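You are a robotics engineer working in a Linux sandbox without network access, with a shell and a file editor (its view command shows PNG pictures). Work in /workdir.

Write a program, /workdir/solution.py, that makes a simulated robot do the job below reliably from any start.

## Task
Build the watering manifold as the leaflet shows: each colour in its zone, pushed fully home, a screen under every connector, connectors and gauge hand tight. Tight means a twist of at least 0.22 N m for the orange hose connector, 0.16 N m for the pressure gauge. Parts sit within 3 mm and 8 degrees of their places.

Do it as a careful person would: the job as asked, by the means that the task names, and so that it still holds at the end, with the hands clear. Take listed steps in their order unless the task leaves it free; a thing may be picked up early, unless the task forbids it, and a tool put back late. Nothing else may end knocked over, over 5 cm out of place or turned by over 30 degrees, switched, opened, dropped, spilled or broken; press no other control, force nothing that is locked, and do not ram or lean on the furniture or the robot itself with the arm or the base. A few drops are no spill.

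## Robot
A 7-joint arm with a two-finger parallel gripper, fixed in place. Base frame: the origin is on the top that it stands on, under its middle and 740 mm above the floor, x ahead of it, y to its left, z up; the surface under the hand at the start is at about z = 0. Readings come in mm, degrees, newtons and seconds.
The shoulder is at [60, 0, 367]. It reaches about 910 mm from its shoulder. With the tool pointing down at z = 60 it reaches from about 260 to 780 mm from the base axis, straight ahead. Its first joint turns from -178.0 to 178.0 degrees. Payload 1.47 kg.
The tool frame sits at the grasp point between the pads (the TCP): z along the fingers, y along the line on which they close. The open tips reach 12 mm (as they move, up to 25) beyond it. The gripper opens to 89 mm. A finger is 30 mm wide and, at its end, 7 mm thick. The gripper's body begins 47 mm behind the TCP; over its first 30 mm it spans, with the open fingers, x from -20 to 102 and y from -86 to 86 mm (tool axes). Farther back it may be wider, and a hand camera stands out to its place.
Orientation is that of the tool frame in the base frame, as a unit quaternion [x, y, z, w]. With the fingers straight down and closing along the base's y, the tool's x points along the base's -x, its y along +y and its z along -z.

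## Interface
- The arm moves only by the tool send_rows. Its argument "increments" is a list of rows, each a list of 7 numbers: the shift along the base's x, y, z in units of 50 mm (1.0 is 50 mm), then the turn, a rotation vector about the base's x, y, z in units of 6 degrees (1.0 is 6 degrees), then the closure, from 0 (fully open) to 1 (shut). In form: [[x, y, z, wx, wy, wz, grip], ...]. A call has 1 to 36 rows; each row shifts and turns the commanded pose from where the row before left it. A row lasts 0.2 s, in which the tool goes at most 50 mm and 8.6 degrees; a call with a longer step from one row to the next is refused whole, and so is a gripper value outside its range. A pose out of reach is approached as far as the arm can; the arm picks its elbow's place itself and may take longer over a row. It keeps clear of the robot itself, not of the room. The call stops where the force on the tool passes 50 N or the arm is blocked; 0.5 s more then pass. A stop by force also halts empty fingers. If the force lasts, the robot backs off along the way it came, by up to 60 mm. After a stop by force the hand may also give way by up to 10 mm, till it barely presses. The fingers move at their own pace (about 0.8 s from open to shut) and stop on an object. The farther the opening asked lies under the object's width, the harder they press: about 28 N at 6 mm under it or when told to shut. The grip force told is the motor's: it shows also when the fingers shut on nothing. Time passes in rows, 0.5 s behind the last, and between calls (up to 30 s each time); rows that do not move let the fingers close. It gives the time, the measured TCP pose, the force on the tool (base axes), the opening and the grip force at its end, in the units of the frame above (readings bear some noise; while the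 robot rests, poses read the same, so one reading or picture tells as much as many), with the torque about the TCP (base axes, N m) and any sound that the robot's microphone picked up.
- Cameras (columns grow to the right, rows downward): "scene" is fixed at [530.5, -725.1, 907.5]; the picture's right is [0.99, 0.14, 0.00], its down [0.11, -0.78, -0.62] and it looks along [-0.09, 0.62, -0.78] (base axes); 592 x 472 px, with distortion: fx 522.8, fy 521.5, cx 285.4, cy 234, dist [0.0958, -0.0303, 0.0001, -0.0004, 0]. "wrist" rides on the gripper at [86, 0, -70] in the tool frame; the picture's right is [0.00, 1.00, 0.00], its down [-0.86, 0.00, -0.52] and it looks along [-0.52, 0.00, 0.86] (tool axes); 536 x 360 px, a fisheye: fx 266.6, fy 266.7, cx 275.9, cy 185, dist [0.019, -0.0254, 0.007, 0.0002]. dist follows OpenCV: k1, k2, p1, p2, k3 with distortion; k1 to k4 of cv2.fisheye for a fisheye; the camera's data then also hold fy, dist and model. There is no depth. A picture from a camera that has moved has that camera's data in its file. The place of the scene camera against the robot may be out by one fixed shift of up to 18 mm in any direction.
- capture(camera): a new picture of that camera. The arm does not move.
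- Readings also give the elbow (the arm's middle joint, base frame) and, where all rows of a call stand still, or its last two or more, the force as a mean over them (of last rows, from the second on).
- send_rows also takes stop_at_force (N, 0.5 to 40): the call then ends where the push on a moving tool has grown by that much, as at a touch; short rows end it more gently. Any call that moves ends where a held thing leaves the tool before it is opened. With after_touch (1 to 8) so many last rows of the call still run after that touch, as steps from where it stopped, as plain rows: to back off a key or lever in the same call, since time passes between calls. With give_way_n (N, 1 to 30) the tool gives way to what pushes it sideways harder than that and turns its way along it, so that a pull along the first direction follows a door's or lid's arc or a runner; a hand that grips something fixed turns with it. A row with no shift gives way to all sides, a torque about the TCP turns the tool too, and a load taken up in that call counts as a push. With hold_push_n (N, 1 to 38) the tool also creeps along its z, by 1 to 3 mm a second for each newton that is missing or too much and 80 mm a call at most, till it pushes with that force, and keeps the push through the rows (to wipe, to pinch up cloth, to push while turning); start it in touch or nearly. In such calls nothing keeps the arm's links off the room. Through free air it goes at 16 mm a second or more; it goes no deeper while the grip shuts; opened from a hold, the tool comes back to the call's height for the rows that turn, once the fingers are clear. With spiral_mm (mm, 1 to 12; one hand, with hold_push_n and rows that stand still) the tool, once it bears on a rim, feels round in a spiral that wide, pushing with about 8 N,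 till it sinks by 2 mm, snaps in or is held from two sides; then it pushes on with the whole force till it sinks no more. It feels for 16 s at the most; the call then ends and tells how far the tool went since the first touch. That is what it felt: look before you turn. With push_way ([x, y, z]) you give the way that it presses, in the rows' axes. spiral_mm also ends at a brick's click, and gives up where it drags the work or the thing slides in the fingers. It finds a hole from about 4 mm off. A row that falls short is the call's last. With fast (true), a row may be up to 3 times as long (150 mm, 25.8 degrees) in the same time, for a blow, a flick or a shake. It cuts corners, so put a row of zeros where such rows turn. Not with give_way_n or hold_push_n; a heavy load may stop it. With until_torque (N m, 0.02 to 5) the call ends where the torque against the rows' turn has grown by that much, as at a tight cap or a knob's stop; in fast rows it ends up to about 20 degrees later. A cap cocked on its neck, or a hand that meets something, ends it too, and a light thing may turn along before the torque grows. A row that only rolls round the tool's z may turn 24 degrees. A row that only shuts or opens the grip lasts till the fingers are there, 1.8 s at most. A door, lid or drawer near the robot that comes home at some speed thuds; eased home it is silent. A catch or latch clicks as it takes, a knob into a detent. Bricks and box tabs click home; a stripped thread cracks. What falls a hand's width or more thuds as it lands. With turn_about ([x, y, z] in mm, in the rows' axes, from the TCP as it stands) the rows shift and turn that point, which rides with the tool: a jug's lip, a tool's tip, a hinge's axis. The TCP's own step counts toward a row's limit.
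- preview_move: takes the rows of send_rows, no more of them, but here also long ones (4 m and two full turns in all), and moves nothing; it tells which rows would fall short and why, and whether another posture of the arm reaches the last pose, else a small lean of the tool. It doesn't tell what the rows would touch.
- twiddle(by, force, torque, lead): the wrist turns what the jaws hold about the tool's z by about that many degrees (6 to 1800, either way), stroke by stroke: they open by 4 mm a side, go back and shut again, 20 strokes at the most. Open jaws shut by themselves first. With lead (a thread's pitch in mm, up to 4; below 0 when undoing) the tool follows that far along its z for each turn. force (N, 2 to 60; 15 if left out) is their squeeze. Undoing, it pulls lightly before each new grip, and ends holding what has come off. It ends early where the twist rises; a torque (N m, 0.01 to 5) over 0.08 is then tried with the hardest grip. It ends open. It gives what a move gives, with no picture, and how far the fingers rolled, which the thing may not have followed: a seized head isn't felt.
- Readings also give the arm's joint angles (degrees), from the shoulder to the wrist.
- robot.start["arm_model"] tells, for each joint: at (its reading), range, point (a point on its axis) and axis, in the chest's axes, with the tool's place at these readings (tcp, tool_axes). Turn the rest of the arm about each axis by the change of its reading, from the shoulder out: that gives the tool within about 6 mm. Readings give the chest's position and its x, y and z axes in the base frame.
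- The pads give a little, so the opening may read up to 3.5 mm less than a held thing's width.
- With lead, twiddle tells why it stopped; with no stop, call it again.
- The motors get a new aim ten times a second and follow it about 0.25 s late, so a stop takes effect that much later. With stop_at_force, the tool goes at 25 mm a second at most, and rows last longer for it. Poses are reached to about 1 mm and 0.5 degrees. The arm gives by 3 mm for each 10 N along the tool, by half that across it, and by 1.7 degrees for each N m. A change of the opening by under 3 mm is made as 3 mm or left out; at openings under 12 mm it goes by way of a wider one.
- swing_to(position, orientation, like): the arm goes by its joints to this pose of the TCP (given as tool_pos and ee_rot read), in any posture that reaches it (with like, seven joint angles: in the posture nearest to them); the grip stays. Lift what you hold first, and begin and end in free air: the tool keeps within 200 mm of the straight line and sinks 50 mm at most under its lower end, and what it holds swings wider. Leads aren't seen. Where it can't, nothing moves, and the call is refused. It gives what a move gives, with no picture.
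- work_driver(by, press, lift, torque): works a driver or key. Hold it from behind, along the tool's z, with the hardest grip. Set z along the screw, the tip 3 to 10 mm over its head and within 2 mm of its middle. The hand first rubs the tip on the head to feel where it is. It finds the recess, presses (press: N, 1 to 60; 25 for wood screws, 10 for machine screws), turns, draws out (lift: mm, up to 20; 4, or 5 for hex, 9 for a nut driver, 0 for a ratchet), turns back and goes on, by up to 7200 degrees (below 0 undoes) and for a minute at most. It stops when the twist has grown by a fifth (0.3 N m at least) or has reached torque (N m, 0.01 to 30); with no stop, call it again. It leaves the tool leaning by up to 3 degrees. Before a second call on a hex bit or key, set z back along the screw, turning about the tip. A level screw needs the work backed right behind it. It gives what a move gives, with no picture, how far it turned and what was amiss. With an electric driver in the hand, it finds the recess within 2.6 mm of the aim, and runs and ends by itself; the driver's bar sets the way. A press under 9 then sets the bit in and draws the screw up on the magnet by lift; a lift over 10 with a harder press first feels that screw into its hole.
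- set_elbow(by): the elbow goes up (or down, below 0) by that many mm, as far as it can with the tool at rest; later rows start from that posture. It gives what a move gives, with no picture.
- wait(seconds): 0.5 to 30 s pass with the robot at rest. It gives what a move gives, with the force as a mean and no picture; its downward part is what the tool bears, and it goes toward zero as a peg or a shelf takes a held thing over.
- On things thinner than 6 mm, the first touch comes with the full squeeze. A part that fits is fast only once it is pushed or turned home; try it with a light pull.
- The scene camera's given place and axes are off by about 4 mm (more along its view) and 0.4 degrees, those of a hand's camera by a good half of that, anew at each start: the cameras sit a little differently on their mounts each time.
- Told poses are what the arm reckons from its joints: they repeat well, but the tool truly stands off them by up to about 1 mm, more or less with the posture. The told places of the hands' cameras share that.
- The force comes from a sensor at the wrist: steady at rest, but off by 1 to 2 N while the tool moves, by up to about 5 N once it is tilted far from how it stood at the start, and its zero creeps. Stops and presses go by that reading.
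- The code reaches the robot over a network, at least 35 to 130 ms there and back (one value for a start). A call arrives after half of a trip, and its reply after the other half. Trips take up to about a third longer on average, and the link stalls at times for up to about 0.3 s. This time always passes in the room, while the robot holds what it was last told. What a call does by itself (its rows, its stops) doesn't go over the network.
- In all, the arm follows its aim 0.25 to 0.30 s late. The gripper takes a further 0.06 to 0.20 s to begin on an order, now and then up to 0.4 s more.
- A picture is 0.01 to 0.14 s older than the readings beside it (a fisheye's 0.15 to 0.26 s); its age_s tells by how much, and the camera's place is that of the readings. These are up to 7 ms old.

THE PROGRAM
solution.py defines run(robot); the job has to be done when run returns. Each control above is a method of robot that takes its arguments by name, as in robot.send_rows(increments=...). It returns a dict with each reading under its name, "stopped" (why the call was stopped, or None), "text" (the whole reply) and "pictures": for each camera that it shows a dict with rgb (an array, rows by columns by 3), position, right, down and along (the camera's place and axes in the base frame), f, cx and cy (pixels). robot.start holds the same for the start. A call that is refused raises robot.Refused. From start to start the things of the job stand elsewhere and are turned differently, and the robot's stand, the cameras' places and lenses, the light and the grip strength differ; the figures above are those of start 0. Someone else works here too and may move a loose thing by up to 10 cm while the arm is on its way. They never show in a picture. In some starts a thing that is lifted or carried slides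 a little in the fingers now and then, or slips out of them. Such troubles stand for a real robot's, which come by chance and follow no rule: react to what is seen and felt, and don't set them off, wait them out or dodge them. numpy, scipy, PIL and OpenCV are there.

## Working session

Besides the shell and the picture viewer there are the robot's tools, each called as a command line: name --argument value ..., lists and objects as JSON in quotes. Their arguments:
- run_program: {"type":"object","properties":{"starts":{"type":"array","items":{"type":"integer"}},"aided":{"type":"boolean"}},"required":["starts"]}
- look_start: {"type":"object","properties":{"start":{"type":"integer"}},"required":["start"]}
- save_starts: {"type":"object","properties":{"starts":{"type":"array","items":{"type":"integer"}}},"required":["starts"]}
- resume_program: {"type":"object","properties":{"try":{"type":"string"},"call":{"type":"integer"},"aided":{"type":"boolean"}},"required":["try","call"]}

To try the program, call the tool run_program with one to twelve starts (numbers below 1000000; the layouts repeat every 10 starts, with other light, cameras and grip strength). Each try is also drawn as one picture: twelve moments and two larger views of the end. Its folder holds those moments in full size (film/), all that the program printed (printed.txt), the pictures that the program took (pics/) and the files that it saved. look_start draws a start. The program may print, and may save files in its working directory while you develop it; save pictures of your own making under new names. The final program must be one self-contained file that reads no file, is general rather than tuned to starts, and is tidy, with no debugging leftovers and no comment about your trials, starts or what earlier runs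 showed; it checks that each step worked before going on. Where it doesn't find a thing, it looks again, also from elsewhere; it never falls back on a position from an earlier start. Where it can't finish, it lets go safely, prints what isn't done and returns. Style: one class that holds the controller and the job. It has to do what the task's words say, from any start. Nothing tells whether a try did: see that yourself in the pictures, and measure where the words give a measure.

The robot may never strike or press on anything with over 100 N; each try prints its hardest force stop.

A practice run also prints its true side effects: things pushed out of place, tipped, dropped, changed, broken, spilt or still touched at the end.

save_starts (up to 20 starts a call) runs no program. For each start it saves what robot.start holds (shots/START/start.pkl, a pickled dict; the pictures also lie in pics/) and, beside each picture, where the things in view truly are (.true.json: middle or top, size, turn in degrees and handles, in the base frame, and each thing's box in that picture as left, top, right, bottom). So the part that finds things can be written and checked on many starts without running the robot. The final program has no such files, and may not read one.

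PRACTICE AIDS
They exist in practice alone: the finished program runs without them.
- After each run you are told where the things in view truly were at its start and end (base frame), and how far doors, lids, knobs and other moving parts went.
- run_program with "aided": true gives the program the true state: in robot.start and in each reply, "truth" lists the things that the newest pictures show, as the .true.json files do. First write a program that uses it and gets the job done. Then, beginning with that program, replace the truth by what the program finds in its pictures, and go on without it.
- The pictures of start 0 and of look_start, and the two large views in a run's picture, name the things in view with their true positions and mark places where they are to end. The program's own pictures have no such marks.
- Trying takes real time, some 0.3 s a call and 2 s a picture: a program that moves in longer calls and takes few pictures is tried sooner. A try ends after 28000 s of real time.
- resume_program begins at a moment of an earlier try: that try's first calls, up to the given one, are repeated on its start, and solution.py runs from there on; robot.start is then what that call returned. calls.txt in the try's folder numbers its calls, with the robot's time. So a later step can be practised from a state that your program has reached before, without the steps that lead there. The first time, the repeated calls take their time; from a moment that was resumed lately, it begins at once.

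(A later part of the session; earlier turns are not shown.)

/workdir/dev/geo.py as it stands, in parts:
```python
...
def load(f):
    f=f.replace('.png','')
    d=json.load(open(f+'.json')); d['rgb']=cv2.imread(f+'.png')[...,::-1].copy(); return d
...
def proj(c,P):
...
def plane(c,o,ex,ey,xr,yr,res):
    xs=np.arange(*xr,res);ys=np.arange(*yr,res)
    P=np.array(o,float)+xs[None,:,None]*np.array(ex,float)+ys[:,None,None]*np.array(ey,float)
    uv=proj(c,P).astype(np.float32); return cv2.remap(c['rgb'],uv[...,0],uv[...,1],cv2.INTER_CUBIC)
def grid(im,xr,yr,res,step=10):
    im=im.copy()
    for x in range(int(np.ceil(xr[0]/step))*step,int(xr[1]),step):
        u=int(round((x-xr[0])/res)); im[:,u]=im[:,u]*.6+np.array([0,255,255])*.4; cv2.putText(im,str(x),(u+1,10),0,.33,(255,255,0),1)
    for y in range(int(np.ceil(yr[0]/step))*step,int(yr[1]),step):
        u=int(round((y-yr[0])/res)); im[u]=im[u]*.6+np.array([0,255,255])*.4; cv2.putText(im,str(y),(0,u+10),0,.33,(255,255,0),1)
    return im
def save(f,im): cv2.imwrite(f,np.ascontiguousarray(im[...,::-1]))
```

View /workdir/v/a.png

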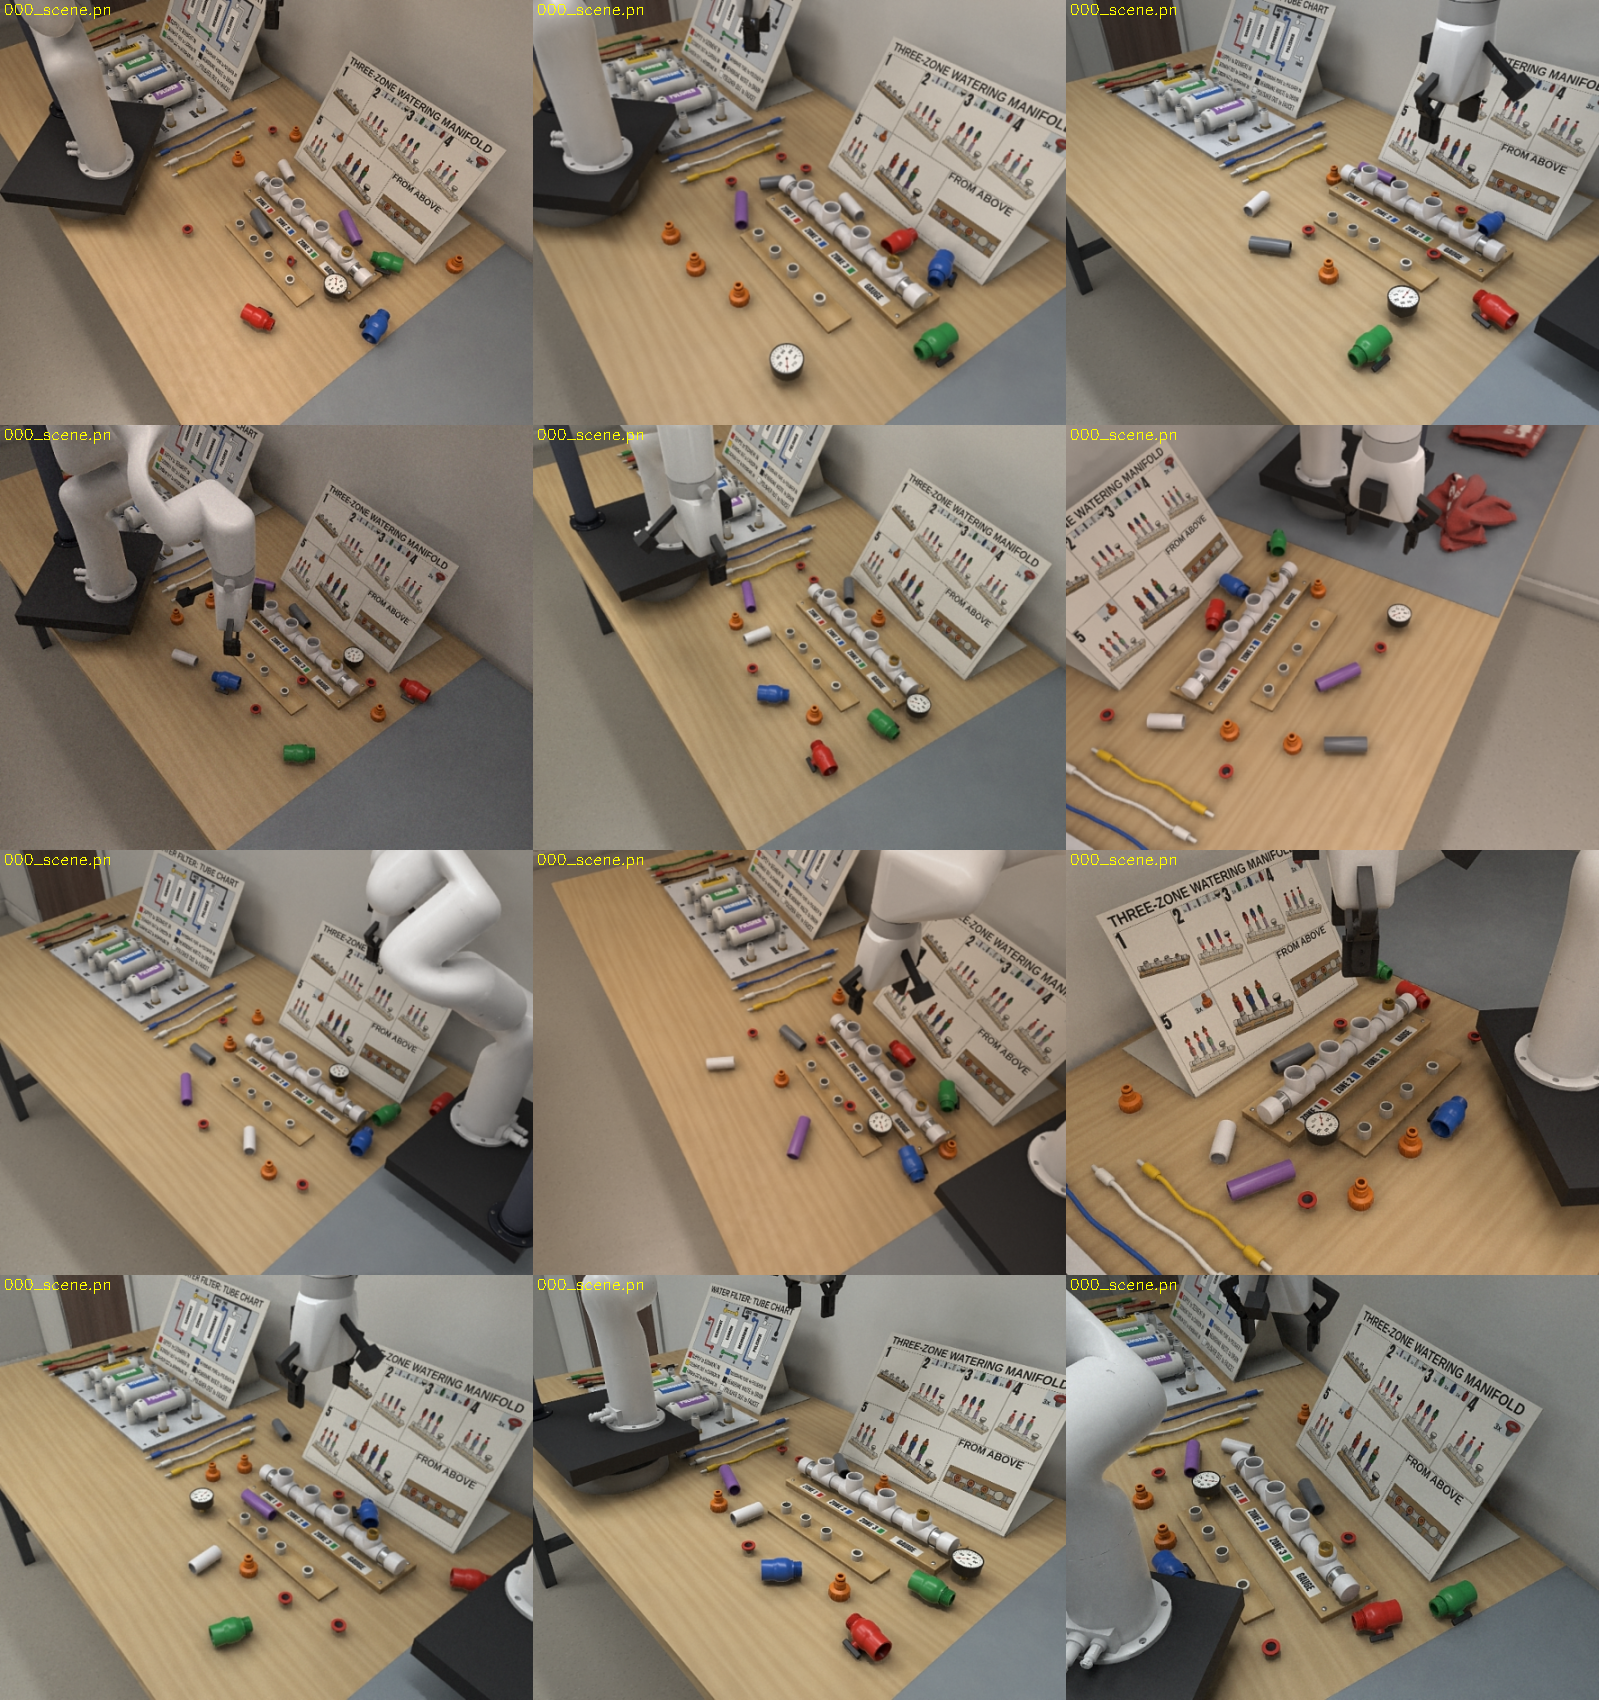

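```bash
cd /workdir && cat runs/003_start2/pics/021_wrist.json | head -c 900; python3 - <<'EOF'
import sys; sys.path.insert(0,'/workdir/dev')
from geo import *
M=np.eye(4); M[:3,:3]=Rot.from_euler('z',180,degrees=True).as_matrix(); M[:3,3]=(460,63,-2)
ims=[]
for f in ('runs/003_start2/pics/021_wrist.png','runs/003_start2/pics/025_wrist.png','runs/020_start2/pics/360_wrist.png'):
    im=plane(load(f),M[:3,3]+[0,0,12.5],M[:3,0],-M[:3,1],(-200,200),(-60,70),0.28)
    ims.append(grid(im,(-200,200),(-60,70),0.28,20))
save('v/a.png',np.vstack(ims))
EOF
```

```text
{"position": [498.7, 181.2, 199.4], "right": [1.0, 0.0033, 0.0001], "down": [0.0028, -0.8585, 0.5128], "along": [0.0017, -0.5128, -0.8585], "f": 266.6, "cx": 275.9, "cy": 185.0, "fy": 266.7, "dist": [0.019, -0.0254, 0.007, 0.0002], "model": "fisheye", "age_s": 0.204}
```

View /workdir/v/a.png

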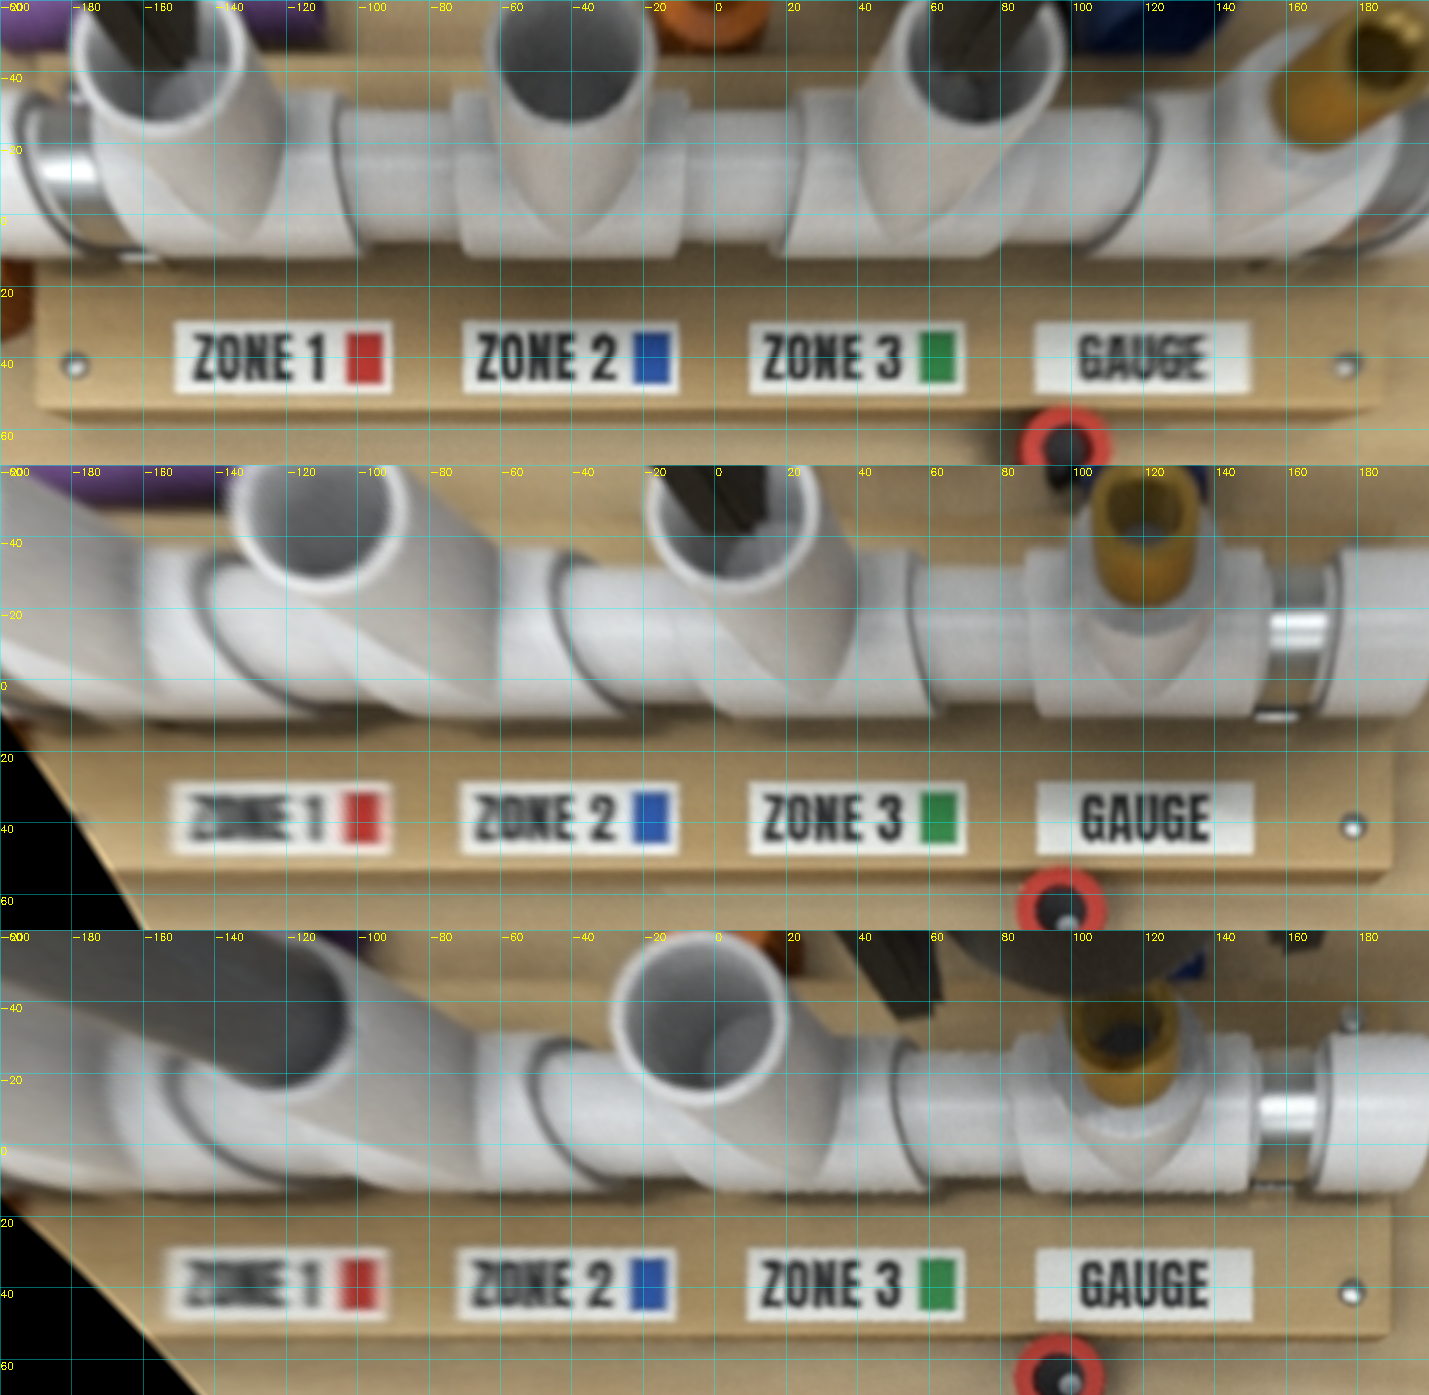

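```bash
cd /workdir && cat > dev/col.py <<'EOF'
import sys; sys.path.insert(0,'/workdir/dev')
from geo import *
import glob
def tint(rgb):
    l=np.log(cv2.GaussianBlur(rgb.astype(np.float32),(0,0),0.7)+8); return np.dstack([l[...,0]-l[...,1],l[...,2]-l[...,1],l.mean(2)])
def wood(t):
    t=t.reshape(-1,3); t=t[(t[:,0]-t[:,1]>0.28)&(t[:,0]-t[:,1]<0.95)&(t[:,0]>0.03)&(t[:,0]<.45)&(t[:,2]>4)]
    m=np.median(t,0)
    for k in range(5): m=t[np.linalg.norm(t[:,:2]-m[:2],axis=1)<0.06].mean(0)
    return m,len(t)
if __name__=='__main__':
  for s in range(20):
    out=[]
    for c in ('scene','wrist'):
        p=load(f'shots/{s}/pics/000_{c}.png'); t=tint(p['rgb']); m,n=wood(t); out.append((m,n))
        r=t-m
        for th in json.load(open(f'shots/{s}/pics/000_{c}.true.json'))['things']:
            if 'box' in th and s in (0,3,8,15) and c=='scene' and any(k in th['name'] for k in('riser','valve','conn')):
                u,v=proj(p,np.array(th['centre'])).round().astype(int); l,tp,rr,b=th['box']; u=(l+rr)//2; v=(tp+b)//2
                print('     ',th['name'],np.median(r[v-2:v+3,u-2:u+3].reshape(-1,3),0))
    print(s,out)
  for f in sorted(glob.glob('runs/003_start2/pics/*wrist.png')): print(wood(tint(load(f)['rgb']))[0],end=' ')
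EOF
python3 dev/col.py
```

```text
      white riser [-0.13  0.26  0.37]
      red shut-off valve [ 0.76  0.18 -0.22]
      orange hose connector [ 0.51 -0.78 -0.72]
      grey riser [-0.17  0.29 -0.16]
      blue shut-off valve [-0.61  0.83 -0.3 ]
      orange hose connector [ 0.51 -0.79 -0.78]
      purple riser [ 0.15  0.71 -0.05]
      green shut-off valve [-0.99 -0.32 -0.62]
      orange hose connector [ 0.5  -0.81 -0.73]
0 [(array([ 0.21, -0.31,  4.91], dtype=float32), 97273), (array([ 0.17, -0.27,  4.87], dtype=float32), 66182)]
1 [(array([ 0.17, -0.28,  4.92], dtype=float32), 116548), (array([ 0.15, -0.26,  4.91], dtype=float32), 88358)]
2 [(array([ 0.13, -0.24,  5.04], dtype=float32), 117514), (array([ 0.11, -0.23,  4.98], dtype=float32), 90535)]
      white riser [-0.14  0.27  0.33]
      red shut-off valve [ 1.04  0.09 -0.62]
      orange hose connector [ 0.49 -0.7  -0.59]
      grey riser [-0.17  0.29 -0.27]
      blue shut-off valve [-0.66  0.86 -0.61]
      orange hose connector [ 0.52 -0.74 -0.84]
      purple riser [ 0.04  0.58 -0.22]
      green shut-off valve [-0.77 -0.18 -0.29]
      orange hose connector [ 0.5  -0.65 -0.62]
3 [(array([ 0.21, -0.3 ,  4.67], dtype=float32), 72443), (array([ 0.14, -0.21,  4.94], dtype=float32), 79970)]
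4 [(array([ 0.16, -0.3 ,  4.89], dtype=float32), 88758), (array([ 0.2 , -0.3 ,  5.07], dtype=float32), 83266)]
5 [(array([ 0.21, -0.29,  4.95], dtype=float32), 111191), (array([ 0.13, -0.24,  5.05], dtype=float32), 86567)]
6 [(array([ 0.16, -0.28,  4.95], dtype=float32), 94151), (array([ 0.19, -0.26,  4.91], dtype=float32), 45692)]
7 [(array([ 0.22, -0.33,  4.9 ], dtype=float32), 117145), (array([ 0.19, -0.3 ,  5.03], dtype=float32), 93965)]
      white riser [-0.15  0.28  0.5 ]
      red shut-off valve [ 0.57  0.22 -0.32]
      orange hose connector [ 0.51 -0.81 -0.58]
      grey riser [-0.17  0.31 -0.21]
      blue shut-off valve [-0.69  0.88 -0.33]
      orange hose connector [ 0.5  -0.94 -0.64]
      purple riser [0.14 0.72 0.04]
      green shut-off valve [-0.88 -0.29 -0.68]
      orange hose connector [ 0.53 -0.97 -0.73]
8 [(array([ 0.21, -0.33,  4.81], dtype=float32), 123932), (array([ 0.2 , -0.27,  5.01], dtype=float32), 90981)]
9 [(array([ 0.13, -0.27,  4.98], dtype=float32), 118644), (array([ 0.14, -0.26,  5.07], dtype=float32), 79227)]
10 [(array([ 0.22, -0.3 ,  4.89], dtype=float32), 90203), (array([ 0.21, -0.29,  4.8 ], dtype=float32), 70439)]
11 [(array([ 0.14, -0.25,  4.87], dtype=float32), 111635), (array([ 0.16, -0.29,  4.81], dtype=float32), 65168)]
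12 [(array([ 0.16, -0.26,  5.03], dtype=float32), 109768), (array([ 0.15, -0.23,  5.06], dtype=float32), 84786)]
13 [(array([ 0.12, -0.3 ,  4.89], dtype=float32), 86520), (array([ 0.19, -0.28,  5.05], dtype=float32), 78156)]
14 [(array([ 0.14, -0.28,  4.97], dtype=float32), 99609), (array([ 0.21, -0.33,  4.73], dtype=float32), 65163)]
      white riser [-0.12  0.26  0.37]
      red shut-off valve [ 0.74  0.19 -0.41]
      orange hose connector [ 0.51 -0.73 -0.62]
      grey riser [-0.15  0.29 -0.13]
      blue shut-off valve [-0.59  0.83 -0.52]
      orange hose connector [ 0.54 -0.82 -0.76]
      purple riser [ 0.15  0.7  -0.07]
      green shut-off valve [-0.95 -0.34 -0.96]
      orange hose connector [ 0.5  -0.75 -0.65]
15 [(array([ 0.12, -0.22,  5.08], dtype=float32), 75774), (array([ 0.1 , -0.22,  5.22], dtype=float32), 38332)]
16 [(array([ 0.17, -0.29,  4.85], dtype=float32), 114030), (array([ 0.15, -0.27,  4.98], dtype=float32), 49206)]
17 [(array([ 0.16, -0.3 ,  4.97], dtype=float32), 114928), (array([ 0.17, -0.31,  5.04], dtype=float32), 85510)]
18 [(array([ 0.13, -0.28,  4.76], dtype=float32), 68340), (array([ 0.17, -0.28,  4.97], dtype=float32), 74734)]
19 [(array([ 0.15, -0.25,  4.91], dtype=float32), 98528), (array([ 0.14, -0.22,  5.06], dtype=float32), 62856)]
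[ 0.11 -0.23  4.98] [ 0.12 -0.24  5.04] [ 0.12 -0.26  4.95] [ 0.12 -0.26  4.89] [ 0.11 -0.25  4.99] [ 0.12 -0.26  4.89] [ 0.12 -0.26  4.89] [ 0.12 -0.25  4.95] [ 0.12 -0.25  5.04] [ 0.12 -0.25  4.98] [ 0.12 -0.25  4.98] [ 0.12 -0.24  5.01] [ 0.12 -0.24  5.06] [ 0.12 -0.24  4.95] [ 0.12 -0.25  4.95] [ 0.12 -0.24  5.01] [ 0.11 -0.24  5.04] [ 0.11 -0.24  5.03] [ 0.11 -0.24  4.99] [ 0.11 -0.24  5.06] [ 0.11 -0.24  5.02] [ 0.11 -0.24  5.06] 
```

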